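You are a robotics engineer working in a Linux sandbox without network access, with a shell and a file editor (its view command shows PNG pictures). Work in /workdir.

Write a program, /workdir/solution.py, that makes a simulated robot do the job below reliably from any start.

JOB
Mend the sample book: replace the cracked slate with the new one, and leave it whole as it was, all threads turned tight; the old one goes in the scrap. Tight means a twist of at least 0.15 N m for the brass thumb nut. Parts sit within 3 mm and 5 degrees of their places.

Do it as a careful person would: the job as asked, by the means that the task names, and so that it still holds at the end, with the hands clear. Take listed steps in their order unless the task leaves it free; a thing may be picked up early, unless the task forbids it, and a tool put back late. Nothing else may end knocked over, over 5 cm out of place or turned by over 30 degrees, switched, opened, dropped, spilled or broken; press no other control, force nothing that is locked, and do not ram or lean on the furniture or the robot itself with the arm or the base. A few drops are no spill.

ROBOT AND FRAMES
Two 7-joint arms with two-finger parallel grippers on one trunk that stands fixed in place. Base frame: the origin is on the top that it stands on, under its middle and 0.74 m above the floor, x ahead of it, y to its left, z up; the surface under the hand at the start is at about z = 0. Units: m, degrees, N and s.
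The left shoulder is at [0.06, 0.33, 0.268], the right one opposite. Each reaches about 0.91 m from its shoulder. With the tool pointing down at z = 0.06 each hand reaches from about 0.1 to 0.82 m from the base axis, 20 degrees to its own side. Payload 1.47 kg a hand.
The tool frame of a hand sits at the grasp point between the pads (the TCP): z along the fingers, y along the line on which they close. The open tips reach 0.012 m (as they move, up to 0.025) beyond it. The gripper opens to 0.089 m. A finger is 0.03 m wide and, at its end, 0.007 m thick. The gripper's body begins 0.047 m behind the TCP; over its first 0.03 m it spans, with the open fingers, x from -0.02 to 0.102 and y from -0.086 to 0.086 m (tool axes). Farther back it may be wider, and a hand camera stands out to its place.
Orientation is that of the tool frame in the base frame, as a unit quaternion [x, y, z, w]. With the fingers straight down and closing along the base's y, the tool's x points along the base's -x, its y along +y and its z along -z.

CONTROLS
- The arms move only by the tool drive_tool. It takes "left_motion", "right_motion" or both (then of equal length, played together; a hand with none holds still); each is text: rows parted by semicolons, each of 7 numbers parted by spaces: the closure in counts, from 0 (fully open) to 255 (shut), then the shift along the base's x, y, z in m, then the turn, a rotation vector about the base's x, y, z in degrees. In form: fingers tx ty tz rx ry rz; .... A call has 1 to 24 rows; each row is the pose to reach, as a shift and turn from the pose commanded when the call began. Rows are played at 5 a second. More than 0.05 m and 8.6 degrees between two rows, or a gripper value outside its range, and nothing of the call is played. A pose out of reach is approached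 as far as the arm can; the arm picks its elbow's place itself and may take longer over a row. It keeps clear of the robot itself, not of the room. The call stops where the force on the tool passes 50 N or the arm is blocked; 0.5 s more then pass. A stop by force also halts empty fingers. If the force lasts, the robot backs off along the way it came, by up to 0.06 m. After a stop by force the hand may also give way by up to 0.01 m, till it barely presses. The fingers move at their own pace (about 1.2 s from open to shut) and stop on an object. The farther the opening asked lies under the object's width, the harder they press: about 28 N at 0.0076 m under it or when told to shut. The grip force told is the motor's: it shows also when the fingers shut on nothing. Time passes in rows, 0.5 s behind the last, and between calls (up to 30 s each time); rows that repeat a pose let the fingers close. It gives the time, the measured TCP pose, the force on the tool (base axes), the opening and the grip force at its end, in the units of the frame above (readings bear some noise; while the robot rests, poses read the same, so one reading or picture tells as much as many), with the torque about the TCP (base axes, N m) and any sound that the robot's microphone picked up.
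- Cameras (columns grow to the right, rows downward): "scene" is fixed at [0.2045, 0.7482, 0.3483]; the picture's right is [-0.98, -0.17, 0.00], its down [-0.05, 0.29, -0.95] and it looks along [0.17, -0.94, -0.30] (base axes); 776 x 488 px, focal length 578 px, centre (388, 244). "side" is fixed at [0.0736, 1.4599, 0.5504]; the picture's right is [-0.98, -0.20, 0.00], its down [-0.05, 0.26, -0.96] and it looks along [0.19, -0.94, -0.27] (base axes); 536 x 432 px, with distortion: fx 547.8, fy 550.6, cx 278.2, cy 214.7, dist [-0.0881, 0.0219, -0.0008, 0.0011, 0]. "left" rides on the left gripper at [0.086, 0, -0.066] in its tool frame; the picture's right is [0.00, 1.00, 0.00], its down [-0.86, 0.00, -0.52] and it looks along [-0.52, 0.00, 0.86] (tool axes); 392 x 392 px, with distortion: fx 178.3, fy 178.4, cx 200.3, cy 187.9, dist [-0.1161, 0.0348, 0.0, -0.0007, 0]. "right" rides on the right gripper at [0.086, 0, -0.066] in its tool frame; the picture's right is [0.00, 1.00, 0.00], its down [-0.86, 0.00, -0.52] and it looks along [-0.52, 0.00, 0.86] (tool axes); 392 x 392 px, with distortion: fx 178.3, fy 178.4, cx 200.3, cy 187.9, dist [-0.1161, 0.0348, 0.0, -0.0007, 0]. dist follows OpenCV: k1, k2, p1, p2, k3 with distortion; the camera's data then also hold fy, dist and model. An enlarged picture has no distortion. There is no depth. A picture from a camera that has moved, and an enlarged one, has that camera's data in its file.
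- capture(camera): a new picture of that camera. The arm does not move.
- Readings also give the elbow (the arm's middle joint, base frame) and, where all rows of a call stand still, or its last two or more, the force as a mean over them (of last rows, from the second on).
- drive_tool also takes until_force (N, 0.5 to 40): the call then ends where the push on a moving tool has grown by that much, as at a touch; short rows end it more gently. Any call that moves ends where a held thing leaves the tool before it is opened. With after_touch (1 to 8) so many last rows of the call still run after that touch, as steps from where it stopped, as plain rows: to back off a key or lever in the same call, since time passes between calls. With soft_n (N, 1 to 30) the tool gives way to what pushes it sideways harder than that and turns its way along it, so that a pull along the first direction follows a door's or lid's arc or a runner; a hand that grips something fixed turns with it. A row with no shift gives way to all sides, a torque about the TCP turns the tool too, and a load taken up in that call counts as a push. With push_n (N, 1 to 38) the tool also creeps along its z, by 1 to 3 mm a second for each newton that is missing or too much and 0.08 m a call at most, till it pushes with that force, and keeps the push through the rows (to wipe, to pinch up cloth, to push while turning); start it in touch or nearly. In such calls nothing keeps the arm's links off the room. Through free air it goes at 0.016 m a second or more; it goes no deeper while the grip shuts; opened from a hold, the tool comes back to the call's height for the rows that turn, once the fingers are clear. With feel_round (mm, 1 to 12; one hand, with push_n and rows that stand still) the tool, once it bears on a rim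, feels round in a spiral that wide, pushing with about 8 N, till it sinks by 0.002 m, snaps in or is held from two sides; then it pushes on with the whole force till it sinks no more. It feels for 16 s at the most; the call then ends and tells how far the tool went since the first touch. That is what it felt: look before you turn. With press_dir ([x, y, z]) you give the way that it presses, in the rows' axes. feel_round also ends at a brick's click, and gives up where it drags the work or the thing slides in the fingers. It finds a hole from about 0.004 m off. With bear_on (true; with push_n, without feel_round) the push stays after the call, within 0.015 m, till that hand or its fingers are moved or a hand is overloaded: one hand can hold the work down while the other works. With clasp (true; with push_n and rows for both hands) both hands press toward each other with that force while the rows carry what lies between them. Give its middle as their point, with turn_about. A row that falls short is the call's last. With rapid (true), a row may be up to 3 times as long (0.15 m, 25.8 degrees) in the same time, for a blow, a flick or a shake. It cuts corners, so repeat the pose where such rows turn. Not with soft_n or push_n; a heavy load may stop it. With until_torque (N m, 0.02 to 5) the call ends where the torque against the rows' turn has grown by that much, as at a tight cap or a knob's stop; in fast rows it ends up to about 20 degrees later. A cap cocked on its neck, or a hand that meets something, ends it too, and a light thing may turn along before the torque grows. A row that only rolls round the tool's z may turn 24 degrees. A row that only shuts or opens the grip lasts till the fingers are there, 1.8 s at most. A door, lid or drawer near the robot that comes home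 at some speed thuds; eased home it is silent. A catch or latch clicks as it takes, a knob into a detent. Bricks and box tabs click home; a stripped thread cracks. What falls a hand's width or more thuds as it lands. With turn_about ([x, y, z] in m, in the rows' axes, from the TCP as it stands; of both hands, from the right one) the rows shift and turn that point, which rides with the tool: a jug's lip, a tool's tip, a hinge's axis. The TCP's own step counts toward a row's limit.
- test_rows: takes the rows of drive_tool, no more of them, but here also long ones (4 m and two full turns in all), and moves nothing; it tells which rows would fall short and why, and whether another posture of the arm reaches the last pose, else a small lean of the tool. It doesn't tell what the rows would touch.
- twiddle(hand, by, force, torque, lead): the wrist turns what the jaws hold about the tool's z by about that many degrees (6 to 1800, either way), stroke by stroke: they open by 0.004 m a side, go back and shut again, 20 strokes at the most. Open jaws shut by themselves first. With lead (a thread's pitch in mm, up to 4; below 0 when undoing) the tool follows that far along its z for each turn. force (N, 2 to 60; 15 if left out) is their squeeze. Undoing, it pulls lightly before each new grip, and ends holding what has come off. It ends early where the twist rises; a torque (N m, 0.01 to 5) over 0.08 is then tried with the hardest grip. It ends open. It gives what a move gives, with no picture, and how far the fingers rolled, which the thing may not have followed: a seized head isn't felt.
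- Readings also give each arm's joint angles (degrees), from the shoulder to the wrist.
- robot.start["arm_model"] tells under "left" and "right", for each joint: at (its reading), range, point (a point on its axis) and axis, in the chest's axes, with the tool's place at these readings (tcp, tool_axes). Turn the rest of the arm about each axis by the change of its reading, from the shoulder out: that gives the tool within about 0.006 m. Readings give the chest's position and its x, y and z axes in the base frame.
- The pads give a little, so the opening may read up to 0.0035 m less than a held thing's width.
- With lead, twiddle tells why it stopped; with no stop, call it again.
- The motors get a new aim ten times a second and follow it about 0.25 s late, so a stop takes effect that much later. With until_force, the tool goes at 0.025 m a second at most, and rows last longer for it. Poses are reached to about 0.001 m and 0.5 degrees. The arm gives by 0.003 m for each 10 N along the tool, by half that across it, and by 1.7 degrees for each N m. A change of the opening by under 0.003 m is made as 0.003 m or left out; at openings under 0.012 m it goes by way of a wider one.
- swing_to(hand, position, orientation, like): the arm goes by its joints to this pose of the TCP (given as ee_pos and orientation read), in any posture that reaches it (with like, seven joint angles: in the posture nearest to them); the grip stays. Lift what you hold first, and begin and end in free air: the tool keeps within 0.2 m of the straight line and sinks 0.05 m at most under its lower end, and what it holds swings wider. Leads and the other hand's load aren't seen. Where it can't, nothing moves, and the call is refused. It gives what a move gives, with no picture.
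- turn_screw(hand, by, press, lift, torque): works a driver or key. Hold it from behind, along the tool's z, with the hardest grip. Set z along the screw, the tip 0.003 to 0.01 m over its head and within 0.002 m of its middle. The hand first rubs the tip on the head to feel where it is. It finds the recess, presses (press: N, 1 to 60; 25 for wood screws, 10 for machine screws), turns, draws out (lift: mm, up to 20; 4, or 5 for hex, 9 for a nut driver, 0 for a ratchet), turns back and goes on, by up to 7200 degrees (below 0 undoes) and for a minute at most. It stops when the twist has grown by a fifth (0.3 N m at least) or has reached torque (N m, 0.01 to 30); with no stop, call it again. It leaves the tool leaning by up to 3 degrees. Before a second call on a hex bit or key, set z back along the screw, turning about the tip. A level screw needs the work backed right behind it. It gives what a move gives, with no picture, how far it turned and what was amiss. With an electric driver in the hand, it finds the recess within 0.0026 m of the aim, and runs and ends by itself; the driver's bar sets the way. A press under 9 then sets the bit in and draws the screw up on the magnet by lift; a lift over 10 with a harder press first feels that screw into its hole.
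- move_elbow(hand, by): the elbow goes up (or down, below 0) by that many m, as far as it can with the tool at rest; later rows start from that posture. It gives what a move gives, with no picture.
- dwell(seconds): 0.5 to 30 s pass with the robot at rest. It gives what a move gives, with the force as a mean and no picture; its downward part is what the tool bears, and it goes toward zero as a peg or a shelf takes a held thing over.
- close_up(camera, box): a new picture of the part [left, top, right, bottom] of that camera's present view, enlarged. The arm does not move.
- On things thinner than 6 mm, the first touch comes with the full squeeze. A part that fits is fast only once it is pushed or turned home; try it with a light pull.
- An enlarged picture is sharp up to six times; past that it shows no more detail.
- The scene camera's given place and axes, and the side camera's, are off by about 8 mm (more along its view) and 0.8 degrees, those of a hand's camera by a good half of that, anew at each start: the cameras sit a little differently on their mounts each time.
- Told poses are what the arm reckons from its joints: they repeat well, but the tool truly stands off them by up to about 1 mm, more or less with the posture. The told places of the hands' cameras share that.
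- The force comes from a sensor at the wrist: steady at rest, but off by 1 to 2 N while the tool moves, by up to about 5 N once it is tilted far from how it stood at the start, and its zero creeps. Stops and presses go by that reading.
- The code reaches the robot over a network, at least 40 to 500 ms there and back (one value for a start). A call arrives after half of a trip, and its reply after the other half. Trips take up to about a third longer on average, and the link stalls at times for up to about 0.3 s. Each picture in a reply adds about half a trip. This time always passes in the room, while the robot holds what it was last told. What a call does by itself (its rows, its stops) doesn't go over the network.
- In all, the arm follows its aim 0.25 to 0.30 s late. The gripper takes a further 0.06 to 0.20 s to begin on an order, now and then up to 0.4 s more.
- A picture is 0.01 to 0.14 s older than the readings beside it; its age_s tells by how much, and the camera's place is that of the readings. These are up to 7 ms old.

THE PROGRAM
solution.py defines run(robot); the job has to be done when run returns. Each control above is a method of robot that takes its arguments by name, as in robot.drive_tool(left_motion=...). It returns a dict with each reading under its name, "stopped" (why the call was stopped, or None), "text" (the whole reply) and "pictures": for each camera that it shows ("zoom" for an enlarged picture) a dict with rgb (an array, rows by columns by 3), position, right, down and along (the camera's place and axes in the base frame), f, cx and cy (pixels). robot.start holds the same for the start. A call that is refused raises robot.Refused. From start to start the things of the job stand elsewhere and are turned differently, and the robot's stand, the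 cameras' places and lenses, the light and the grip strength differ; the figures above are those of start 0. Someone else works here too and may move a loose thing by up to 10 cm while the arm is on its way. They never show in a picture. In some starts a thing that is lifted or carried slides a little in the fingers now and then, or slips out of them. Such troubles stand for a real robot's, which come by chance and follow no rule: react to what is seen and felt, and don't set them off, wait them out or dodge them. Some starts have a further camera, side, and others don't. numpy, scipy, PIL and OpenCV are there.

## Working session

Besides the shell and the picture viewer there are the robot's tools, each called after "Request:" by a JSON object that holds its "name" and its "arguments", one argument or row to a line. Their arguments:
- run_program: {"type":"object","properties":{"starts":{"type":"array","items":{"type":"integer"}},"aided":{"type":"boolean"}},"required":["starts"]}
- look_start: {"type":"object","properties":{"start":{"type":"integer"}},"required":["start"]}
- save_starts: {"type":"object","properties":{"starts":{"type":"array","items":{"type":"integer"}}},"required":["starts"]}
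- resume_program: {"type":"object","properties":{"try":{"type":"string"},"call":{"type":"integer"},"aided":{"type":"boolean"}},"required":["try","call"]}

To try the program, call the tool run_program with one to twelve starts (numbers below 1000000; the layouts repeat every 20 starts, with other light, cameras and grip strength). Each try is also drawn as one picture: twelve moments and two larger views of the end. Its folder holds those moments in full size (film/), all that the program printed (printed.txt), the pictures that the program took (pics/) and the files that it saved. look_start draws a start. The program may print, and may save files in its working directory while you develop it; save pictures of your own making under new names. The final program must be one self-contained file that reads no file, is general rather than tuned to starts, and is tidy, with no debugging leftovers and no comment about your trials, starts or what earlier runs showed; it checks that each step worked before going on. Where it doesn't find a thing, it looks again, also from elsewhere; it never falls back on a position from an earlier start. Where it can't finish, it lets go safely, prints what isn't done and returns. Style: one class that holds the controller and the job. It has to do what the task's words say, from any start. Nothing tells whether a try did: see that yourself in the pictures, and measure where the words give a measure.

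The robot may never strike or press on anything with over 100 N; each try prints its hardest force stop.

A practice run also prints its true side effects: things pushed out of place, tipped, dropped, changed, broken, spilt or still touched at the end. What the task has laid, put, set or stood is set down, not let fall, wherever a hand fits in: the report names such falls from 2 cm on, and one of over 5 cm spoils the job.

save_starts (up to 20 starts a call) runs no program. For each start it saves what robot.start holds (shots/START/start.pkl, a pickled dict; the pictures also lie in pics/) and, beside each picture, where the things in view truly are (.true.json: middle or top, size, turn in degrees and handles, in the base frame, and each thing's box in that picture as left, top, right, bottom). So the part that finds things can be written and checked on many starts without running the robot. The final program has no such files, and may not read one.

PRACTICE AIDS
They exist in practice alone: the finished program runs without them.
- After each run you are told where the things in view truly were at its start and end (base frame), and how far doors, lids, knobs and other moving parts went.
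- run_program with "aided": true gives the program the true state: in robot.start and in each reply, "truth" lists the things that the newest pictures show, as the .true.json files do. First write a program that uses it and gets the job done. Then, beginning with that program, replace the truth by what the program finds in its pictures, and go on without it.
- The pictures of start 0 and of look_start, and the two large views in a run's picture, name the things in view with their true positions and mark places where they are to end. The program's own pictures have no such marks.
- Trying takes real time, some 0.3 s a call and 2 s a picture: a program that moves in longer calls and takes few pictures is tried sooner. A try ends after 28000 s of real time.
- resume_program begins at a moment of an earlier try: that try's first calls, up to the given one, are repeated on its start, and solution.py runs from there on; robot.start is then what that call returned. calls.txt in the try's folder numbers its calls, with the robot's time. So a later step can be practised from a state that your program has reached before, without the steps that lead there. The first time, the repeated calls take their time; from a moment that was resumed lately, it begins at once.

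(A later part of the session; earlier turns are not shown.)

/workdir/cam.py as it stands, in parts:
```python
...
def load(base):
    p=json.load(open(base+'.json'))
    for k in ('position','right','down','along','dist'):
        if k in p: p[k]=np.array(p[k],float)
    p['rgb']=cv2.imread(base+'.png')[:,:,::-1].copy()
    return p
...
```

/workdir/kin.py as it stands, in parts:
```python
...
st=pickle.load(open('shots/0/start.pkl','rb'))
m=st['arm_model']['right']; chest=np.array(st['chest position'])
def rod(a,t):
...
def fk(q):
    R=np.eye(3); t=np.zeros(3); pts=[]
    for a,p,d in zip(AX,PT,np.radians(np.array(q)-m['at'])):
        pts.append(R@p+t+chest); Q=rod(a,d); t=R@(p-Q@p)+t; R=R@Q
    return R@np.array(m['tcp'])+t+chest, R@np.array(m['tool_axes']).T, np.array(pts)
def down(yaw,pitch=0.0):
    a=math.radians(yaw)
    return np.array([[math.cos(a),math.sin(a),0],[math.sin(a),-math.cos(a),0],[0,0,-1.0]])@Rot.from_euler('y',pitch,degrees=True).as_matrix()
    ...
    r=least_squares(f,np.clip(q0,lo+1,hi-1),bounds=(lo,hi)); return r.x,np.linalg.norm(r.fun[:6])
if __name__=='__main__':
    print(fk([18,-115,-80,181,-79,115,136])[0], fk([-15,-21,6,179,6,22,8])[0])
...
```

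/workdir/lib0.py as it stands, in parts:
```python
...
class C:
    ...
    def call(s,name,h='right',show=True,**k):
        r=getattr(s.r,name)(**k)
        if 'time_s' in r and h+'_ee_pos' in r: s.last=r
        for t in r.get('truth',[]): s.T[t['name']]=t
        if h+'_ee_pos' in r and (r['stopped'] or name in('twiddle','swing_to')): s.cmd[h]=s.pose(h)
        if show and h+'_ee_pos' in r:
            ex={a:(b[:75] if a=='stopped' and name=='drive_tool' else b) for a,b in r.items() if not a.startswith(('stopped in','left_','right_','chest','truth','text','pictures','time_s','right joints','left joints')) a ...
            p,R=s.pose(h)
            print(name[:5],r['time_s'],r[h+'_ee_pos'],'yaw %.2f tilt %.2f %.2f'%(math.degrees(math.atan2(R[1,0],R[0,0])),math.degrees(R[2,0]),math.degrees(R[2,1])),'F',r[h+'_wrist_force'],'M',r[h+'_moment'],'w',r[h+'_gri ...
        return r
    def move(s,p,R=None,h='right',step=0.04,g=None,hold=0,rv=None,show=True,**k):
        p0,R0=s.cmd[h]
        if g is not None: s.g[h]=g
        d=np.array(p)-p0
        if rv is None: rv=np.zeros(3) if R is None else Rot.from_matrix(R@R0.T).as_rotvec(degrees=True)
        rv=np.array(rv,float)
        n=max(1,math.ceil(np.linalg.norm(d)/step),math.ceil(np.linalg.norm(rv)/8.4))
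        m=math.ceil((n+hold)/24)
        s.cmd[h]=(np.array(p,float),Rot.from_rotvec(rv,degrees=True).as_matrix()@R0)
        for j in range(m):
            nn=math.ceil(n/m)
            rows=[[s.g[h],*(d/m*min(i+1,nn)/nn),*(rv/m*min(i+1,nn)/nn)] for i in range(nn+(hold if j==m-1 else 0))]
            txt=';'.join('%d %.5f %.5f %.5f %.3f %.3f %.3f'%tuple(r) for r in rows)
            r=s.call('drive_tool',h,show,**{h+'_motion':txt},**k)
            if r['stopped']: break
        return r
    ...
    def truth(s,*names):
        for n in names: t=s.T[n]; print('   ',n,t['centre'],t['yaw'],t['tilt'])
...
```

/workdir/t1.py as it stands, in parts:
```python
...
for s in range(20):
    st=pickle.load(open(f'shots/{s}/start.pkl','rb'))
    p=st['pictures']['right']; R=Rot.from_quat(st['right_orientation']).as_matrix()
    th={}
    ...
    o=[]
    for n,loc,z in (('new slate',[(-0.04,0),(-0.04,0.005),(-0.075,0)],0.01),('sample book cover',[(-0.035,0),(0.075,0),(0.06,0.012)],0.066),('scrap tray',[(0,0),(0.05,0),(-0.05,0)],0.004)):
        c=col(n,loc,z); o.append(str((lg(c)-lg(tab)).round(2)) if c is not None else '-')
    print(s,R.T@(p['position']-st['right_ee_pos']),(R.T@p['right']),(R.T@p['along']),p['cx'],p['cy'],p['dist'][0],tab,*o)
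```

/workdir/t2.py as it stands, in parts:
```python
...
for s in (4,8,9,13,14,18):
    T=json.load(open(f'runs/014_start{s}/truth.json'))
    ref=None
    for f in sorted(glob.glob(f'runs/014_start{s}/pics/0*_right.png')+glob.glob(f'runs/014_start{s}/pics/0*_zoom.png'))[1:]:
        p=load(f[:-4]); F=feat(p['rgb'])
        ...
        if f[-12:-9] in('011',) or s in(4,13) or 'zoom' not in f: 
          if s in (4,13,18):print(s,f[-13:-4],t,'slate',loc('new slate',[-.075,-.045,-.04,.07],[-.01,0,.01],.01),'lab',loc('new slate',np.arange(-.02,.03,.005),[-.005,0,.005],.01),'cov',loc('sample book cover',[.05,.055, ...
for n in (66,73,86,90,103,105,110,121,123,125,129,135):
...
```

```bash
cd /workdir; cat > t3.py <<'E'
from kin import *
print('natural')
for z in (0.025,0.06,0.14,0.17):
    out=[]
    for r in (0.17,0.19,0.21,0.22,0.23,0.25,0.6,0.66,0.70,0.72):
        def f(v):
            q=[0,v[0],0,v[1],0,v[2],0]; P,Q,_=fk(q); return [P[0]-0.06-r,P[2]-z,0.2*Q[0,2]]
        s=least_squares(f,[-20,130,60]); out.append('%.2f:%d,%.0f,%d%s'%(r,*s.x,'' if s.cost<1e-8 else '!'))
    print(z,' '.join(out))
print('flipped')
for z in (0.025,0.14,0.38):
    out=[]
    for r in (0.12,0.15,0.2,0.25,0.3,0.35,0.4,0.45):
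        def f(v):
            q=[0,v[0],0,v[1],180,v[2],0]; P,Q,_=fk(q); return [P[0]-0.06-r,P[2]-z,0.2*Q[0,2]]
        s=least_squares(f,[0,140,-40]); out.append('%.2f:%d,%.0f,%d%s'%(r,*s.x,'' if s.cost<1e-8 else '!'))
    print(z,' '.join(out))
for q5 in (160,-160):
  for rel in (-90,-45,0,45,90):
    for r,z in ((0.17,0.025),(0.25,0.38)):
        best=None
        for q7 in (-150,0,150):
            def f(v):
                q=[v[0],v[1],0,v[2],q5,v[3],v[4]]; P,Q,_=fk(q); return np.r_[P-[0.06+r,-0.33,z],0.2*Rot.from_matrix(Q@down(rel).T).as_rotvec()]
            def f(v):
                q=[v[0],v[1],v[5],v[2],q5,v[3],v[4]]; P,Q,_=fk(q); return np.r_[P-[0.06+r,-0.33,z],0.2*Rot.from_matrix(Q@down(rel).T).as_rotvec()]
            s=least_squares(f,[0,-10,140,-40,q7,0])
            if best is None or s.cost<best.cost-1e-9: best=s
        v=best.x; print(q5,rel,r,z,np.round([v[0],v[1],v[5],v[2],q5,v[3],(v[4]+180)%360-180]),'%.0e'%best.cost,end=' | ')
    print()
E
python3 t3.py; cat runs/015_start8/printed.txt | cut -c1-260
```

```text
natural
0.025 0.17:-39,189,30 0.19:-30,185,25 0.21:-23,181,22 0.22:-21,179,22 0.23:-18,177,21 0.25:-13,173,20 0.60:39,95,44 0.66:51,75,54 0.70:62,55,63 0.72:72,36,71
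0.06 0.17:-56,187,48 0.19:-45,184,41 0.21:-36,180,36 0.22:-33,178,35 0.23:-29,176,33 0.25:-24,172,31 0.60:36,95,48 0.66:48,74,57 0.70:59,54,66 0.72:70,35,75
0.14 0.17:-69,178,71 0.19:-60,175,65 0.21:-53,172,60 0.22:-49,171,58 0.23:-46,169,56 0.25:-39,166,53 0.60:29,91,59 0.66:43,70,67 0.70:56,46,77 0.72:69,23,86!
0.17 0.17:-69,173,77 0.19:-62,171,71 0.21:-55,168,67 0.22:-52,167,65 0.23:-49,165,63 0.25:-43,163,60 0.60:27,89,63 0.66:41,66,71 0.70:57,40,82 0.72:66,23,88!
flipped
0.025 0.12:-9,169,-20 0.15:-4,163,-20 0.20:3,153,-22 0.25:10,143,-25 0.30:17,133,-29 0.35:24,121,-34 0.40:32,109,-39 0.45:40,95,-45
0.14 0.12:-33,163,-51 0.15:-26,157,-48 0.20:-15,148,-46 0.25:-5,139,-46 0.30:3,129,-48 0.35:11,117,-50 0.40:20,105,-54 0.45:30,91,-59
0.38 0.12:-38,125,-93 0.15:-32,122,-91 0.20:-23,115,-88 0.25:-13,107,-87 0.30:-4,97,-87 0.35:5,85,-89 0.40:17,70,-92 0.45:33,45,-101
160 -90 0.17 0.025 [ 85.  -8. -77. 160. 160. -23. -63.] 7e-16 | 160 -90 0.25 0.38 [ 75. -28. -47. 108. 160. -92. -59.] 1e-14 | 
160 -45 0.17 0.025 [  85.   -8.  -77.  160.  160.  -23. -108.] 3e-15 | 160 -45 0.25 0.38 [  75.  -28.  -47.  108.  160.  -92. -104.] 4e-13 | 
160 0 0.17 0.025 [  85.   -8.  -77.  160.  160.  -23. -153.] 1e-18 | 160 0 0.25 0.38 [  75.  -28.  -47.  108.  160.  -92. -149.] 2e-21 | 
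160 45 0.17 0.025 [ 85.  -8. -77. 160. 160. -23. 162.] 3e-17 | 160 45 0.25 0.38 [ 75. -28. -47. 108. 160. -92. 166.] 1e-16 | 
160 90 0.17 0.025 [ 85.  -8. -77. 160. 160. -23. 117.] 3e-18 | 160 90 0.25 0.38 [ 75. -28. -47. 108. 160. -92. 121.] 8e-13 | 
-160 -90 0.17 0.025 [ -85.   -8.   77.  160. -160.  -23. -117.] 6e-20 | -160 -90 0.25 0.38 [ -75.  -28.   47.  108. -160.  -92. -121.] 1e-18 | 
-160 -45 0.17 0.025 [ -85.   -8.   77.  160. -160.  -23. -162.] 7e-17 | -160 -45 0.25 0.38 [ -75.  -28.   47.  108. -160.  -92. -166.] 3e-21 | 
-160 0 0.17 0.025 [ -85.   -8.   77.  160. -160.  -23.  153.] 8e-17 | -160 0 0.25 0.38 [ -75.  -28.   47.  108. -160.  -92.  149.] 1e-12 | 
-160 45 0.17 0.025 [ -85.   -8.   77.  160. -160.  -23.  108.] 2e-20 | -160 45 0.25 0.38 [ -75.  -28.   47.  108. -160.  -92.  104.] 4e-16 | 
-160 90 0.17 0.025 [ -85.   -8.   77.  160. -160.  -23.   63.] 1e-15 | -160 90 0.25 0.38 [ -75.  -28.   47.  108. -160.  -92.   59.] 2e-14 | 
swing 6.5 [0.2602, 0.3602, 0.5196] yaw -0.11 tilt 0.00 0.00 F [-0.4, 0.4, 0.0] M [-0.03, -0.07, 0.0] w 0.0887 0.2 q [-10, -37, 0, 98, 0, 119, -9] 
swing 11.7 [0.2993, -0.3298, 0.2998] yaw 64.01 tilt -0.26 -0.02 F [0.0, 0.0, 0.1] M [0.0, 0.01, 0.0] w 0.0887 0.1 q [2, -48, -1, 144, -1, 85, -63] 
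right hand would fall short: row 1 (row 1: joint 2, 4 at its end (1 is at the shoulder); short by 0.031 m and 0.0 degrees; no clear posture reaches the last pose from here; it does with the tool turned by [7.0, 13.0, 0.0] degrees about the base axes)
swing 17.1 [0.2599, -0.3599, 0.2496] yaw 64.01 tilt -0.12 0.19 F [0.1, 0.0, 0.0] M [0.01, 0.02, 0.0] w 0.0887 0.0 q [14, -25, -15, 136, 173, -68, 119] 
drive 20.2 [0.2041, -0.4047, 0.1497] yaw 64.01 tilt 0.00 0.00 F [0.0, 0.0, 0.1] M [0.0, 0.0, 0.0] w 0.066 0.1 q [8, -28, -25, 155, 165, -52, 111] 
[-0.034, -0.3659, 0.5479]
drive 21.4 [0.2038, -0.4048, 0.0805] yaw 64.11 tilt -0.10 -0.06 F [-0.2, 0.1, 0.1] M [-0.01, -0.03, 0.01] w 0.066 0.1 q [10, -17, -30, 160, 166, -36, 109] 
[0.0228, -0.3629, 0.5619]
drive 22.8 [0.2044, -0.4049, 0.0261] yaw 64.11 tilt -0.10 -0.06 F [0.1, -0.2, -0.1] M [0.03, 0.01, 0.01] w 0.066 0.0 q [14, -3, -38, 161, 174, -22, 96] 
[0.0921, -0.3559, 0.5629]
drive 24.1 [0.2035, -0.4047, 0.1202] yaw 64.01 tilt -0.06 0.10 F [0.0, 0.0, 0.1] M [0.01, 0.0, 0.0] w 0.066 0.0 q [9, -25, -27, 158, 165, -45, 111] 
[-0.0161, -0.3661, 0.5539]
drive 25.7 [0.3004, -0.3302, 0.1199] yaw 64.11 tilt -0.25 -0.02 F [0.0, -0.2, 0.1] M [0.03, -0.01, 0.0] w 0.066 0.0 q [32, -6, -29, 142, 176, -43, 122] 
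[0.087, -0.344, 0.5639]
drive 27.7 [0.3427, -0.1611, 0.1404] yaw 64.01 tilt -0.26 -0.02 F [-0.1, 0.4, 0.0] M [-0.03, -0.02, 0.01] w 0.066 0.1 q [153, -18, -111, 123, 158, -52, 170] 
[0.1801, -0.3371, 0.5399]
drive 28.9 [0.3257, -0.1002, 0.1408] yaw 64.11 tilt 0.32 -0.07 F [0.1, 0.1, -0.1] M [0.0, 0.01, 0.0] w 0.066 0.0 q [175, -18, -126, 118, 162, -52, 176] {'right hand out of reach, approached as far as the arm can': 'row 2 (row 2: joint 1, 7 at its end (1 is at 
[0.183, -0.2968, 0.537]
drive 29.8 [0.3258, -0.0985, 0.1416] yaw 64.11 tilt 0.47 -0.11 F [0.1, -0.1, -0.1] M [0.01, 0.02, 0.0] w 0.066 0.0 q [176, -18, -126, 118, 162, -53, 176] {'right hand out of reach, approached as far as the arm can': 'row 1 (row 1: joint 1, 7 at its end (1 is a
[0.183, -0.2968, 0.537]
drive 30.8 [0.3265, -0.0996, 0.1331] yaw 64.11 tilt 0.43 -0.68 F [0.0, -0.1, 0.1] M [0.02, 0.0, 0.0] w 0.066 0.0 q [175, -19, -126, 118, 161, -52, 176] {'right hand out of reach, approached as far as the arm can': 'row 1 (row 1: joint 1, 7 at its end (1 is at 
[0.1891, -0.298, 0.5339]
```

```bash
cd /workdir; cat > main.py <<'E'
"""Mend the sample book: change its cracked slate for the new one.

The thumb nut is undone, the samples above the cracked slate are laid aside, the cracked slate
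goes in the scrap tray, and the book is built up again round the new slate and screwed tight.
Things are found with the hand cameras; the last millimetres are felt with the wrist sensor.
Lengths are in m, angles in degrees, poses are 4 x 4 matrices in the base frame. The pose of a
thing is that of the middle of its top face.
"""
import math
from types import SimpleNamespace

import cv2
import numpy as np
from scipy.optimize import least_squares
from scipy.spatial.transform import Rotation

# The parts. A plate's x axis points from its hole for the post to its hole for the pin.
SIZE = {'plate': (0.17, 0.05, 0.01), 'nut': (0.0305, 0.0305, 0.014), 'tray': (0.23, 0.115, 0.026)}
BACK_SIZE = (0.2, 0.08)
LABEL_SIZE, LABEL_X = (0.07, 0.024), 0.008
POST_X, POST_TOP = -0.06, 0.078
PIN_X, PIN_TOP = 0.06, 0.0648
COVER_TOP = 0.066
TRAY_FLOOR = 0.004
THREAD_PITCH, THREAD_LENGTH = 0.00125, 0.008
TIGHT_TORQUE = 0.25

# Colours as ln(red / green), ln(blue / green) and ln(green), less those of the table.
BLUE = np.array([-0.37, 0.63, -0.55])
SLATE = np.array([-0.105, 0.24, -0.55])
RED = np.array([1.0, 0.12, -0.9])
BRASS = np.array([0.13, -0.55, -0.15])
PAPER = np.array([-0.05, 0.16, 0.15])

# The arms.
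FINGERS_DOWN = np.diag([1.0, -1.0, -1.0, 1.0])
FULL_OPENING = 0.0888
GRIP_HEIGHT = {'plate': 0.0145, 'nut': 0.0135}
OPENING = {'plate': 0.066, 'nut': 0.044}
TRAVEL_HEIGHT, SWING_HEIGHT, REST_HEIGHT = 0.14, 0.38, 0.52
REST_AZIMUTH = {'left': 10.0, 'right': -60.0}
REACH = {False: (0.222, 0.68), True: (0.13, 0.36)}
WRIST_RANGE = {False: 135.0, True: 100.0}
SIDE_STIFFNESS = 6700.0
STROKE = 150.0

# The map of the table: its cell, and the x and y of its cells.
CELL = 0.005
MAP_X, MAP_Y = np.arange(0.0, 0.75, CELL), np.arange(-0.85, 0.5, CELL)


class BookMender:
    """The controller of the two arms and the steps of the job."""

    def __init__(self, robot):
        self.robot = robot
        self.reading = robot.start
        hands = ('left', 'right')
        chest = np.array(robot.start['chest position'])
        self.shoulder = {h: (chest + robot.start['arm_model'][h]['point'][0])[:2] for h in hands}
        self.aim = {h: self.tool(h) for h in hands}
        self.closure = {h: 0 for h in hands}
        self.lens = {h: robot.start['pictures'][h] for h in hands}
        self.bracket = {h: np.linalg.inv(self.tool(h)) @ self.told_pose(self.lens[h]) for h in hands}
        self.mount_error = {h: np.eye(4) for h in hands}
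        self.table_colour = {}
        self.hand, self.flipped, self.book_hand = 'right', False, 'right'
        self.held, self.in_hand = None, None
        self.free = np.zeros((len(MAP_X), len(MAP_Y)), bool)
        self.tall = ~self.free
        self.cover = self.thing('cover', 'plate', BLUE)
        self.new_slate = self.thing('new slate', 'plate', SLATE)
        self.tray = self.thing('scrap tray', 'tray', RED)
        self.nut = self.thing('thumb nut', 'nut', BRASS)
        self.things = [self.cover, self.new_slate, self.tray, self.nut]
        self.stack = [self.cover]
        self.to_do = ['the nut is not undone', 'the cracked slate is not in the scrap',
                      'the new slate is not in the book', 'the book is not closed',
                      'the nut is not tight']

    # ------------------------------------------------------------------ geometry

    @staticmethod
    def thing(name, shape, colour, pose=None):
        return SimpleNamespace(name=name, shape=shape, colour=colour, pose=pose)

    @staticmethod
    def frame(position, yaw=0.0):
        pose = np.eye(4)
        pose[:3, :3] = Rotation.from_euler('z', yaw, degrees=True).as_matrix()
        pose[:3, 3] = position
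        return pose

    @staticmethod
    def nudge(change):
        """The pose made of a shift and a rotation vector in radians."""
        pose = np.eye(4)
        pose[:3, :3] = Rotation.from_rotvec(change[3:6]).as_matrix()
        pose[:3, 3] = change[:3]
        return pose

    @staticmethod
    def shifted(pose, x=0.0, y=0.0, z=0.0):
        moved = pose.copy()
        moved[:3, 3] += (x, y, z)
        return moved

    @staticmethod
    def carry(pose, points):
        return np.asarray(points, float) @ pose[:3, :3].T + pose[:3, 3]

    @staticmethod
    def wrap(angle):
        return (angle + 180.0) % 360.0 - 180.0

    @staticmethod
    def yaw(pose):
        return math.degrees(math.atan2(pose[1, 0], pose[0, 0]))

    @staticmethod
    def tilt(pose):
        return math.degrees(math.acos(min(1.0, abs(pose[2, 2]))))

    @staticmethod
    def turn(start, end):
        return Rotation.from_matrix(end[:3, :3] @ start[:3, :3].T).as_rotvec(degrees=True)

    @staticmethod
    def gap(one, other):
        return float(np.linalg.norm(one[:3, 3] - other[:3, 3]))

    @staticmethod
    def corners(length, width, z=0.0):
        return np.array([(x * length / 2, y * width / 2, z) for x, y in ((1, 1), (-1, 1), (-1, -1), (1, -1))])

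    def at_height(self, pose, z):
        return self.shifted(pose, z=z - pose[2, 3])

    def level(self, pose, z=None):
        return self.frame((pose[0, 3], pose[1, 3], pose[2, 3] if z is None else z), self.yaw(pose))

    def upright(self, xy, z, yaw):
        """The tool pose with the fingers straight down and the camera's side toward yaw."""
        return self.frame((xy[0], xy[1], z), yaw) @ FINGERS_DOWN

    def polar(self, xy, hand=None):
        """Distance and azimuth of a point from a shoulder."""
        x, y = np.moveaxis(np.asarray(xy) - self.shoulder[hand or self.hand], -1, 0)
        return np.hypot(x, y), np.degrees(np.arctan2(y, x))

    def from_polar(self, distance, azimuth):
        azimuth = math.radians(azimuth)
        return self.shoulder[self.hand] + distance * np.array([math.cos(azimuth), math.sin(azimuth)])

    def wrist_turn(self, tool, hand=None):
        """How far the camera's side of the tool is turned from pointing away from the shoulder."""
        return self.wrap(self.yaw(tool) - self.polar(tool[:2, 3], hand)[1])

    def reaches(self, xy, hand=None, flipped=False):
        near, far = REACH[flipped]
        return near <= self.polar(xy, hand)[0] <= far

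    # ------------------------------------------------------------------ motion

    def call(self, control, **arguments):
        reply = getattr(self.robot, control)(**arguments)
        if 'right_ee_pos' in reply:
            self.reading = reply
        return reply

    def tool(self, hand=None):
        hand = hand or self.hand
        pose = self.frame(self.reading[hand + '_ee_pos'])
        pose[:3, :3] = Rotation.from_quat(self.reading[hand + '_orientation']).as_matrix()
        return pose

    def force(self):
        return np.array(self.reading.get(self.hand + '_mean force', self.reading[self.hand + '_wrist_force']))

    def twist(self):
        return self.reading[self.hand + '_moment'][2]

    def width(self):
        return self.reading[self.hand + '_grip_width']

    def play(self, poses, **guard):
        """Drive the tool through the poses, one to a row. True if a guard ended the motion."""
        for first in range(0, len(poses), 21):
            chunk, start = poses[first:first + 21], self.aim[self.hand]
            rows = ['%d %.5f %.5f %.5f %.3f %.3f %.3f'
                    % (self.closure[self.hand], *(pose[:3, 3] - start[:3, 3]), *self.turn(start, pose))
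                    for pose in chunk]
            reply = self.call('drive_tool', **{self.hand + '_motion': ';'.join(rows)}, **guard)
            short = any('out of reach' in key for key in reply)
            self.aim[self.hand] = self.tool() if reply['stopped'] or short else chunk[-1]
            self.check_hold()
            if short and self.gap(self.tool(), chunk[-1]) > 0.002:
                raise RuntimeError('the arm fell short of its aim')
            if reply['stopped']:
                if not guard:
                    raise RuntimeError('the arm was stopped: ' + reply['stopped'])
                return True
        return False

    def holds(self, thing):
        return abs(self.width() - SIZE[thing.shape][1]) < 0.006

    def check_hold(self):
        if self.held is not None and not self.holds(self.held):
            lost, self.held = self.held, None
            lost.pose = self.level(self.tool() @ self.in_hand, SIZE[lost.shape][2])
            raise RuntimeError('the %s left the fingers' % lost.name)

    def move(self, goal, step=0.02, turn_step=6.0, rest=0, **guard):
        """Move the tool in a straight line and stay there for some rows."""
        start = self.aim[self.hand]
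        shift, turn = goal[:3, 3] - start[:3, 3], self.turn(start, goal)
        count = max(1, math.ceil(np.linalg.norm(shift) / step), math.ceil(np.linalg.norm(turn) / turn_step))
        poses = []
        for share in np.arange(1, count + 1) / count:
            pose = self.shifted(start, *(share * shift))
            pose[:3, :3] = Rotation.from_rotvec(share * turn, degrees=True).as_matrix() @ start[:3, :3]
            poses.append(pose)
        return self.play(poses + [goal] * rest, **guard)

    def set_opening(self, opening):
        self.closure[self.hand] = int(round(255 * (1 - opening / FULL_OPENING)))
        self.play([self.aim[self.hand]])

    def rise(self, height=TRAVEL_HEIGHT):
        if self.aim[self.hand][2, 3] < height - 0.002:
            self.move(self.at_height(self.aim[self.hand], height), step=0.03)

    def route(self, start, end):
        """A way over the table, with one bend at most, clear of the shoulder and of tall things."""
        bends = np.stack(np.meshgrid(MAP_X[::6], MAP_Y[::6]), -1).reshape(-1, 2)
        bends = np.vstack([(start + end) / 2, bends])
        share = np.linspace(0, 1, 16)[:, None, None]
        headroom, cost = self.clearance(self.tall), 0.0
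        for fixed in (start, end):
            points = fixed + share * (bends - fixed)
            too_near = np.maximum(0, REACH[self.flipped][0] - self.polar(points)[0])
            crowded = np.maximum(0, 0.13 - self.on_map(headroom, points))
            cost = cost + np.linalg.norm(bends - fixed, axis=1) * (1 + 400 * too_near + 30 * crowded).mean(0)
        return np.array([start, bends[np.argmin(cost)], end])

    def travel(self, goal):
        """Rise clear of the work and go over the table to a pose that is clear of it too."""
        self.rise(min(TRAVEL_HEIGHT, goal[2, 3]))
        start = self.aim[self.hand]
        if self.gap(start, goal) < 0.0015 and np.linalg.norm(self.turn(start, goal)) < 1.0:
            return
        ends = (start, goal)
        way = self.route(start[:2, 3], goal[:2, 3])
        lengths = np.cumsum([0.0, *np.linalg.norm(np.diff(way, axis=0), axis=1) + 1e-9])
        wrists = [self.wrist_turn(pose) for pose in ends]
        leans = [Rotation.from_matrix((self.upright((0, 0), 0, self.yaw(pose)).T @ pose)[:3, :3]).as_rotvec()
                 for pose in ends]

        def between(share):
            xy = np.array([np.interp(share * lengths[-1], lengths, way[:, axis]) for axis in (0, 1)])
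            z, wrist, lean = ((1 - share) * a + share * b for a, b in ((start[2, 3], goal[2, 3]), wrists, leans))
            return self.upright(xy, z, self.polar(xy)[1] + wrist) @ self.nudge(np.r_[0, 0, 0, lean])

        for count in range(2, 200, 2):
            time = np.linspace(0, 1, count + 1)
            poses = [between(share) for share in (time + time ** 2 * (3 - 2 * time)) / 2]
            if all(self.gap(a, b) < 0.04 and np.linalg.norm(self.turn(a, b)) < 8.0
                   for a, b in zip(poses, poses[1:])):
                break
        self.play(poses[1:] + [goal])

    def swing(self, goal, flipped=False):
        """Go by the joints to a high pose, with the elbow up and the wrist plain or flipped."""
        self.rise(SWING_HEIGHT)
        azimuth, wrist = self.polar(goal[:2, 3])[1], self.wrist_turn(goal)
        if flipped:
            side = -math.copysign(1, wrist)
            like = [azimuth + 30 * side, -20, -20 * side, 110, 165 * side, -88, -side * (160 - abs(wrist))]
        else:
            like = [azimuth, -35, 0, 110, 0, 100, -wrist]
        if self.hand == 'left':
            like = [-angle if joint % 2 == 0 else angle for joint, angle in enumerate(like)]
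        self.call('swing_to', hand=self.hand, position=[float(x) for x in goal[:3, 3]],
                  orientation=[float(x) for x in Rotation.from_matrix(goal[:3, :3]).as_quat()],
                  like=[float(angle) for angle in like])
        self.aim[self.hand], self.flipped = self.tool(), flipped
        if self.reading['stopped']:
            raise RuntimeError('the swing was stopped: ' + self.reading['stopped'])

    def rest_arm(self):
        """Draw the arm in, high over its own base and out of the other's way."""
        azimuth = REST_AZIMUTH[self.hand]
        self.swing(self.upright(self.from_polar(0.2, azimuth), REST_HEIGHT, azimuth))

    def take_posture(self, hand, flipped, toward):
        """Make ready the arm and the wrist posture that are to work at the tool pose toward."""
        same_side = self.wrist_turn(self.aim[hand], hand) * self.wrist_turn(toward, hand) > 0
        if hand == self.hand and flipped == self.flipped and (same_side or not flipped):
            return
        if hand != self.hand:
            self.rest_arm()
            self.hand = hand
        azimuth = self.polar(toward[:2, 3])[1]
        self.swing(self.upright(self.from_polar(0.26, azimuth), SWING_HEIGHT, self.yaw(toward)), flipped)

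    # ------------------------------------------------------------------ pictures

    @staticmethod
    def told_pose(picture):
        pose = np.eye(4)
        axes = np.column_stack([picture['right'], picture['down'], picture['along']])
        pose[:3, :3], pose[:3, 3] = Rotation.from_matrix(axes).as_matrix(), picture['position']
        return pose

    def camera(self, view):
        return view.told @ self.mount_error[view.hand]

    def project(self, view, points, camera=None):
        """The pixels that show the points."""
        camera = self.camera(view) if camera is None else camera
        x, y, z = np.moveaxis((points - camera[:3, 3]) @ camera[:3, :3], -1, 0)
        x, y = x / np.maximum(z, 0.002), y / np.maximum(z, 0.002)
        lens = view.lens
        if lens.get('dist') is not None:
            k1, k2, p1, p2, k3 = lens['dist']
            r2 = np.minimum(x * x + y * y, 4.0)
            gain = 1 + r2 * (k1 + r2 * (k2 + r2 * k3))
            x, y = (x * gain + 2 * p1 * x * y + p2 * (r2 + 2 * x * x),
                    y * gain + 2 * p2 * x * y + p1 * (r2 + 2 * y * y))
        return np.stack([lens['f'] * x + lens['cx'], lens.get('fy', lens['f']) * y + lens['cy']], -1) - 0.5

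    @staticmethod
    def sample(image, pixels):
        """The image at a two-dimensional array of pixels; zero outside it."""
        pixels = np.clip(pixels, -9, 9999).astype(np.float32)
        return cv2.remap(image, pixels[..., 0], pixels[..., 1], cv2.INTER_LINEAR)

    def look(self, pose=None, shape=None, margin=0.02):
        """A picture from the working hand; with a pose and a shape, enlarged round that thing."""
        if pose is None:
            return self.read_picture(self.call('capture', camera=self.hand)['pictures'][self.hand])
        wide = SimpleNamespace(hand=self.hand, lens=self.lens[self.hand], told=self.tool() @ self.bracket[self.hand])
        length, width, _ = SIZE[shape]
        pixels = self.project(wide, self.carry(pose, self.corners(length + 2 * margin, width + 2 * margin)))
        limit = np.array(wide.lens['rgb'].shape[1::-1])
        pixels = np.clip(pixels, 0, limit)
        side = np.clip(np.ptp(pixels, axis=0).max(), limit.min() / 6, limit.min())
        corner = np.clip((pixels.min(0) + pixels.max(0) - side) / 2, 0, limit - side)
        box = [int(edge) for edge in (*corner, *(corner + side))]
        return self.read_picture(self.call('close_up', camera=self.hand, box=box)['pictures']['zoom'])

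    def read_picture(self, picture):
        """A view: the picture, its colours against the table's, and the pixels that the hand leaves free."""
        rgb = np.asarray(picture['rgb'], np.float32)
        view = SimpleNamespace(hand=self.hand, lens=picture, told=self.told_pose(picture), rgb=rgb)
        red, green, blue = cv2.split(np.log(cv2.GaussianBlur(rgb, (0, 0), 0.7) + 4))
        colours = np.dstack([red - green, blue - green, green])
        view.clear = self.uncovered(view, self.finger_hulls())
        if self.hand not in self.table_colour:
            pixels = self.project(view, self.map_points()[30:100, 70:210])
            seen = self.sample(colours, pixels)[self.sample(view.clear, pixels) > 0.99]
            self.table_colour[self.hand] = np.median(seen, axis=0)
        table = self.table_colour[self.hand]
        bare = (np.linalg.norm(colours[..., :2] - table[:2], axis=2) < 0.06) & (colours[..., 2] > table[2] - 0.8)
        view.colours = colours - np.float32([*table[:2], np.median(colours[bare, 2]) if bare.mean() > 0.05 else table[2]])
        return view

    def finger_hulls(self):
        """Convex bodies that hold the fingers and the gripper's front, in the base frame."""
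        inner = self.width() / 2
        hulls = [[(x, y, z) for x in (-0.04, 0.036) for y in (-0.07, 0.07) for z in (-0.047, -0.05)]]
        for side in (-1, 1):
            pad = [(inner, 0.025), (inner + 0.008, 0.025), (inner, -0.02), (inner + 0.02, -0.02)]
            link = [(inner, -0.015), (inner + 0.025, -0.015), (0.012, -0.05), (0.086, -0.05)]
            hulls += [[(x, side * y, z) for x in (-0.016, 0.016) for y, z in part] for part in (pad, link)]
        return [self.carry(self.tool(), hull) for hull in hulls]

    def uncovered(self, view, hulls):
        mask = np.ones(view.rgb.shape[:2], np.float32)
        for hull in hulls:
            pixels = np.clip(self.project(view, hull), -3000, 3000).astype(np.int32)
            cv2.fillConvexPoly(mask, cv2.convexHull(pixels), 0.0)
        return mask

    def clear_for(self, view, thing):
        """The pixels in which neither the hand nor what it holds hides the thing."""
        if self.held is None or self.held is thing:
            return view.clear
        length, width, depth = SIZE[self.held.shape]
        box = np.vstack([self.corners(length + 0.008, width + 0.004, z) for z in (0.001, -depth)])
        return view.clear * self.uncovered(view, [self.carry(self.tool() @ self.in_hand, box)])

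    @staticmethod
    def likeness(colours, colour, spread):
        """From 0 to 1, how nearly the pixels are of this colour, in light or in shade."""
        hue = np.linalg.norm(colours[..., :2] - colour[:2], axis=-1) / spread
        shade = (colours[..., 2] - colour[2]) / (0.3 + 2 * spread)
        return (1 / (1 + hue ** 4 + shade ** 4)).astype(np.float32)

    def bare_table(self, view):
        return self.likeness(view.colours, np.array([0.0, 0.0, -0.15]), 0.1)

    # ------------------------------------------------------------------ finding things in a picture

    def stencils(self, shape, yaw, cell):
        """Weights, on a grid of this cell, for a thing's own colour and for the paper of its label."""
        length, width, _ = SIZE[shape]
        half = math.ceil((math.hypot(length, width) / 2 + 0.014) / cell)
        x, y = np.mgrid[-half:half + 1, -half:half + 1] * cell
        cos, sin = math.cos(math.radians(yaw)), math.sin(math.radians(yaw))
        x, y = cos * x + sin * y, cos * y - sin * x
        outside = np.hypot(x, y) - length / 2 if shape == 'nut' else np.maximum(abs(x) - length / 2, abs(y) - width / 2)
        label = (abs(x - LABEL_X) < LABEL_SIZE[0] / 2) & (abs(y) < LABEL_SIZE[1] / 2) & (shape == 'plate')
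        body, ring = (outside < 0) & ~label, (outside > 0.002) & (outside < 0.012)
        own = body / body.sum() - ring / ring.sum()
        if shape != 'plate':
            return [np.float32(own)]
        return [np.float32(0.6 * own), np.float32(0.4 * (label / label.sum() - body / body.sum()))]

    def candidates(self, view, thing, centre, span, height, count=1):
        """The likeliest poses of a thing that lies level at this height within span of centre."""
        cell = 0.0015 if thing.shape == 'nut' else 0.002 if span < 0.1 else 0.003
        half = math.ceil((span + SIZE[thing.shape][0] / 2) / cell)
        grid = np.moveaxis(np.mgrid[-half:half + 1, -half:half + 1], 0, -1) * cell + centre
        pixels = self.project(view, np.dstack([grid, np.full(grid.shape[:2], height)]))
        paper = self.likeness(view.colours, PAPER, 0.09) * (view.colours[..., 2] > -0.3)
        if thing.colour is None:
            own = 1 - np.maximum(paper, self.bare_table(view))
        else:
            own = self.likeness(view.colours, thing.colour, 0.3 if thing.shape == 'nut' else
                                0.06 + 0.25 * np.linalg.norm(thing.colour[:2]))
        clear = self.clear_for(view, thing)
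        layers = [self.sample(np.float32((layer - 0.5) * clear), pixels) for layer in (own, paper)]
        best, best_yaw = np.full(grid.shape[:2], -1.0), np.zeros(grid.shape[:2])
        for yaw in range(0, {'plate': 360, 'tray': 180, 'nut': 1}[thing.shape], 4):
            score = sum(cv2.filter2D(layer, -1, stencil, borderType=cv2.BORDER_CONSTANT)
                        for layer, stencil in zip(layers, self.stencils(thing.shape, yaw, cell)))
            best_yaw[score > best], best = yaw, np.maximum(best, score)
        best[np.linalg.norm(grid - centre, axis=2) > span] = -1
        poses = []
        while len(poses) < count and best.max() > 0.3:
            peak = np.unravel_index(np.argmax(best), best.shape)
            poses.append(self.frame((*grid[peak], height), best_yaw[peak]))
            best[np.linalg.norm(grid - grid[peak], axis=2) < 0.05] = -1
        return poses

    @staticmethod
    def rectangle(length, width, spacing, spare):
        """Points along a rectangle's sides, but for a stretch at each corner, with their outward normals."""
        points, normals = [], []
        for normal, reach, run in (((1, 0), length, width), ((0, 1), width, length)):
            for along in np.linspace(spare - run / 2, run / 2 - spare, round(run / spacing)):
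                for side in (-1, 1):
                    outward = side * np.array([*normal, 0.0])
                    points.append(outward * reach / 2 + along * np.array([normal[1], normal[0], 0.0]))
                    normals.append(outward)
        return np.array(points), np.array(normals)

    def edges(self, view, shape, pose):
        """A shape's edges as this view shows them: points, the way out of the plain side, and a group."""
        length, width, depth = SIZE[shape]
        if shape == 'plate':
            rim, outward = self.rectangle(length, width, 0.004, 0.004)
            label, from_label = self.rectangle(*LABEL_SIZE, 0.0025, 0.003)
            return (np.vstack([rim, label + (LABEL_X, 0, 0)]), np.vstack([outward, -from_label]),
                    np.repeat([0, 1], [len(rim), len(label)]))
        if shape == 'nut':
            angles = np.radians(np.arange(0, 360, 5))
            outward = np.column_stack([np.cos(angles), np.sin(angles), np.zeros(len(angles))])
            rim, depth = outward * length / 2, depth - 0.003
        else:
            rim, outward = self.rectangle(length, width, 0.005, 0.014)
        eye = (np.linalg.inv(pose) @ self.camera(view))[:3, 3]
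        rim[np.sum((eye - rim) * outward, axis=1) > 0, 2] = -depth
        return rim, -outward, np.zeros(len(rim), int)

    def trace(self, view, thing, pose, reach):
        """Where each edge of the thing truly lies in the view, sought within reach of where the pose puts it."""
        points, ways, groups = self.edges(view, thing.shape, pose)
        tangents, steps = np.cross(ways, (0, 0, 1.0)), np.linspace(-reach, reach, 41)
        lines = points[:, None] + steps[:, None] * ways[:, None]
        strands = [self.project(view, self.carry(pose, lines + side * tangents[:, None]))
                   for side in (0.0, -0.0007, 0.0007)]
        visible = self.sample(self.clear_for(view, thing), strands[0])[:, 4:21].min(1) > 0.99
        colours, rgb = (sum(self.sample(image, strand) for strand in strands) / 3 for image in (view.colours, view.rgb))
        weights = (1, 1, 1 if thing.shape == 'plate' else 0.25)
        departed = np.linalg.norm((colours - colours[:, :4].mean(1, keepdims=True)) * weights, axis=2) > 0.18
        first = np.argmax(departed, axis=1)[:, None]
        slope = np.linalg.norm(np.gradient(cv2.GaussianBlur(rgb, (7, 1), 1.5), axis=1), axis=2)
        per_step = np.linalg.norm(strands[0][:, 21] - strands[0][:, 20], axis=1)[:, None]
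        index = np.arange(len(steps))
        slope *= abs(index - first) <= 2 + 2.5 / per_step
        slope = np.maximum(slope - 0.5 * slope.max(1, keepdims=True), 0) + 1e-9
        offsets = (slope * steps).sum(1) / slope.sum(1)
        seen = self.project(view, self.carry(pose, points + offsets[:, None] * ways))
        along = strands[2][:, 20] - strands[1][:, 20]
        across = np.column_stack([-along[:, 1], along[:, 0]]) / (np.linalg.norm(along, axis=1)[:, None] + 1e-9)
        across *= np.sign(np.sum(across * (strands[0][:, 21] - strands[0][:, 20]), axis=1))[:, None]
        found = visible & departed.any(1)
        return SimpleNamespace(points=points[found], groups=groups[found], seen=seen[found], across=across[found],
                               visible=np.bincount(groups[visible], minlength=groups.max() + 1),
                               total=np.bincount(groups))

    def misfit(self, view, marks, pose, bleed, camera=None):
        """Pixels from the traced edges to the pose's, where each group may bleed outward by a little."""
        pixels = self.project(view, self.carry(pose, marks.points), camera)
        return np.sum((pixels - marks.seen) * marks.across, axis=1) + bleed[marks.groups]

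    def fit(self, view, thing, guess, height_slack=0.01, tilt_slack=6.0):
        """The pose near guess that lays the thing's edges on the view's; None if they do not match."""
        plate = thing.shape == 'plate'
        tilt_slack = math.radians(tilt_slack if plate else 0.01)
        slack = np.array([1, 1, height_slack, tilt_slack, tilt_slack, 1e-4 if thing.shape == 'nut' else 1, 0.3, 0.3])
        change = np.zeros(8)
        for reach in (0.008, 0.005, 0.003, 0.002):
            marks = self.trace(view, thing, guess @ self.nudge(change), reach)
            if len(marks.points) < 16:
                return None

            def residuals(trial):
                return np.r_[self.misfit(view, marks, guess @ self.nudge(trial), trial[6:]), trial / slack]

            change = least_squares(residuals, change, loss='cauchy', f_scale=400 * reach,
                                   x_scale=[1e-3] * 3 + [1e-2] * 3 + [1] * 2, max_nfev=25).x
        pose = guess @ self.nudge(change)
        good = abs(self.misfit(view, marks, pose, change[6:])) < (1.0 if plate else 2.0)
        matched = np.bincount(marks.groups[good], minlength=len(marks.total))
        if np.any(matched < 0.55 * marks.visible) or np.any(matched < 0.25 * marks.total):
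            return None
        return pose

    def colour_of(self, view, thing, pose):
        """A plate's colour, taken beside its label."""
        points = [[(x, y, 0) for x in np.linspace(-0.075, 0.045, 25)] for y in (-0.018, 0.018)]
        pixels = self.project(view, self.carry(pose, points))
        clear = self.sample(self.clear_for(view, thing), pixels) > 0.99
        return np.median(self.sample(view.colours, pixels)[clear], axis=0) if clear.any() else np.zeros(3)

    def measure(self, view, thing, guess, span=0.03, **slack):
        """The thing's pose in the view, at or near guess; None if it is not there."""
        pose = self.fit(view, thing, guess, **slack)
        if pose is None:
            for candidate in self.candidates(view, thing, guess[:2, 3], span, guess[2, 3]):
                pose = self.fit(view, thing, candidate, **slack)
        if pose is not None and thing.shape == 'plate':
            colour = self.colour_of(view, thing, pose)
            if thing.colour is None:
                thing.colour = colour
            if np.linalg.norm((colour - thing.colour)[:2]) > 0.16:
                return None
        return pose

    # ------------------------------------------------------------------ the map of the table

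    @staticmethod
    def map_points():
        return np.stack(np.meshgrid(MAP_X, MAP_Y, [0.0], indexing='ij'), -1)[:, :, 0]

    @staticmethod
    def on_map(layer, xy):
        index = np.rint((xy - (MAP_X[0], MAP_Y[0])) / CELL).astype(int)
        return layer[np.clip(index[..., 0], 0, len(MAP_X) - 1), np.clip(index[..., 1], 0, len(MAP_Y) - 1)]

    @staticmethod
    def clearance(blocked):
        return cv2.distanceTransform(np.uint8(~blocked), cv2.DIST_L2, 5) * CELL

    def footprint(self, thing, margin=0.0):
        length, width = BACK_SIZE if thing in self.stack else SIZE[thing.shape][:2]
        local = self.carry(np.linalg.inv(self.level(thing.pose)), self.map_points())
        return (abs(local[..., 0]) < length / 2 + margin) & (abs(local[..., 1]) < width / 2 + margin)

    def taken(self, but, margin=0.0):
        """The cells under the things of the job, other than one."""
        return np.any([self.footprint(thing, margin) for thing in self.things
                       if thing.pose is not None and thing is not but], axis=0)

    def free_spot(self, thing):
        """A tool pose at which to lay the held thing down: roomy, near the book, handy for taking it again."""
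        room = self.clearance(~self.free | self.taken(thing))
        headroom = self.clearance(self.tall | self.footprint(self.stack[-1]))
        length, width, _ = SIZE[thing.shape]
        needs = [(x, y) for x in np.linspace(-length / 2, length / 2, 5) for y in (-width / 2, width / 2)]
        needs += [(x, side * (width / 2 + 0.018)) for x in (-0.015, 0.015) for side in (-1, 1)]
        body = [(x, y) for x in (-0.035, 0.035, 0.105) for y in (-0.08, 0.0, 0.08)]
        spots = self.map_points()[::2, ::2, :2].reshape(-1, 2)
        for hand, flipped in ((self.hand, self.flipped), (self.book_hand, False)):
            distance = self.polar(spots, hand)[0]
            spots = spots[(distance > REACH[flipped][0] + 0.03) & (distance < REACH[flipped][1] - 0.03)]
        now, book = self.aim[self.hand], self.stack[-1].pose
        best_cost, best = 0.0, None
        for yaw in range(0, 360, 10):
            axes = self.frame((0, 0, 0), yaw)[:2, :2]
            space = np.minimum(self.on_map(room, spots[:, None] + np.array(needs) @ axes.T).min(1),
                               self.on_map(headroom, spots[:, None] + np.array(body) @ axes.T).min(1) + 0.015)
            wrist = self.wrap(yaw - self.polar(spots)[1])
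            usable = (space > 0.015) & (abs(wrist) < WRIST_RANGE[self.flipped] - 25)
            if self.flipped:
                usable &= wrist * math.copysign(1, self.wrist_turn(now)) > 15
            if thing.shape == 'plate':
                plate_yaw = yaw + self.yaw(FINGERS_DOWN @ self.in_hand)
                usable &= np.any([abs(self.wrap(plate_yaw + way - self.polar(spots, self.book_hand)[1])) < 115
                                  for way in self.ways(book, self.book_hand)], axis=0)
            cost = (np.linalg.norm(spots - now[:2, 3], axis=1) - 12 * np.minimum(space, 0.05)
                    + 0.0005 * abs(self.wrap(yaw - self.yaw(now))))
            cost[~usable] = np.inf
            if usable.any() and (best is None or cost.min() < best_cost):
                best_cost, best = cost.min(), self.upright(spots[np.argmin(cost)], TRAVEL_HEIGHT, yaw)
        if best is None:
            raise RuntimeError('there is no room to lay the %s down' % thing.name)
        return best

    # ------------------------------------------------------------------ looking for things

    def lookouts(self):
        """High tool poses from which the camera sees the whole of the table's front."""
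        lean = self.nudge(np.radians([0, 0, 0, 0, 10, 0]))
        rows = (-0.17, 0.1, -0.45) if self.hand == 'right' else (0.1, -0.1)
        return [self.upright((0.36, y), 0.44, 0.0) @ lean for y in rows]

    def spot(self, view, thing, heights):
        """The thing's pose if this wide view shows it, confirmed on an enlarged picture."""
        others = [other.pose for other in self.things if other is not thing and other.pose is not None
                  and other.colour is thing.colour]
        for height in heights:
            for candidate in self.candidates(view, thing, np.array([0.33, -0.17]), 0.52, height, count=3):
                if any(np.linalg.norm((candidate - other)[:2, 3]) < 0.03 for other in others):
                    continue
                pose = self.measure(self.look(candidate, thing.shape, 0.03), thing, candidate)
                if pose is not None and abs(pose[2, 3] - height) < 0.03:
                    return self.level(pose, height) if self.tilt(pose) < 6 else pose
        return None

    def survey(self):
        """Find the book, the new slate and the tray, and map the bare table."""
        wanted = [(self.cover, COVER_TOP), (self.new_slate, SIZE['plate'][2]), (self.tray, SIZE['tray'][2])]
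        lookouts = self.lookouts()
        lookouts += [pose @ self.frame((-0.04, 0, 0.06), turn) for pose, turn in zip(lookouts, (40, -40, 40))]
        self.swing(lookouts[0])
        for number, lookout in enumerate(lookouts):
            self.travel(lookout)
            view = self.look()
            self.free |= self.sample(self.bare_table(view) * view.clear, self.project(view, self.map_points())) > 0.5
            for thing, height in wanted:
                if thing.pose is None:
                    thing.pose = self.spot(view, thing, [height])
            if number >= 2 and all(thing.pose is not None for thing, _ in wanted):
                break
        for thing, _ in wanted:
            if thing.pose is None:
                raise RuntimeError('the %s is nowhere to be seen' % thing.name)
        self.free = cv2.morphologyEx(np.uint8(self.free), cv2.MORPH_CLOSE, np.ones((3, 3), np.uint8)) > 0
        self.free |= self.taken(None, 0.025)
        self.tall = ~self.free & ~self.footprint(self.cover, 0.07)

    def search(self, thing):
        """Look from high up for a thing that is not where it was."""
        if self.flipped:
            self.swing(self.lookouts()[0])
        resting = SIZE[thing.shape][2]
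        if thing in self.stack or thing.shape == 'tray':
            heights = [thing.pose[2, 3]]
        else:
            heights = [resting, self.stack[-1].pose[2, 3] + resting]
        for lookout in sorted(self.lookouts(), key=lambda pose: self.gap(pose, thing.pose)):
            self.travel(lookout)
            pose = self.spot(self.look(), thing, heights)
            if pose is not None:
                thing.pose = pose
                return
        raise RuntimeError('the %s is nowhere to be seen' % thing.name)

    def calibrate(self):
        """Work out how the hand's camera truly sits, from pictures of the cover taken all round."""
        cover, sightings = self.cover, []
        distance, azimuth = self.polar(cover.pose[:2, 3])
        distance = np.clip(distance, REACH[False][0] + 0.01, REACH[False][1] - 0.04)
        for wrist, aside in ((-75, 0.04), (-25, -0.05), (25, 0.05), (75, -0.04)):
            heading = azimuth + math.degrees(aside / distance)
            self.travel(self.upright(self.from_polar(distance, heading), 0.18, heading + wrist))
            view = self.look(cover.pose, 'plate', 0.03)
            pose = self.measure(view, cover, cover.pose)
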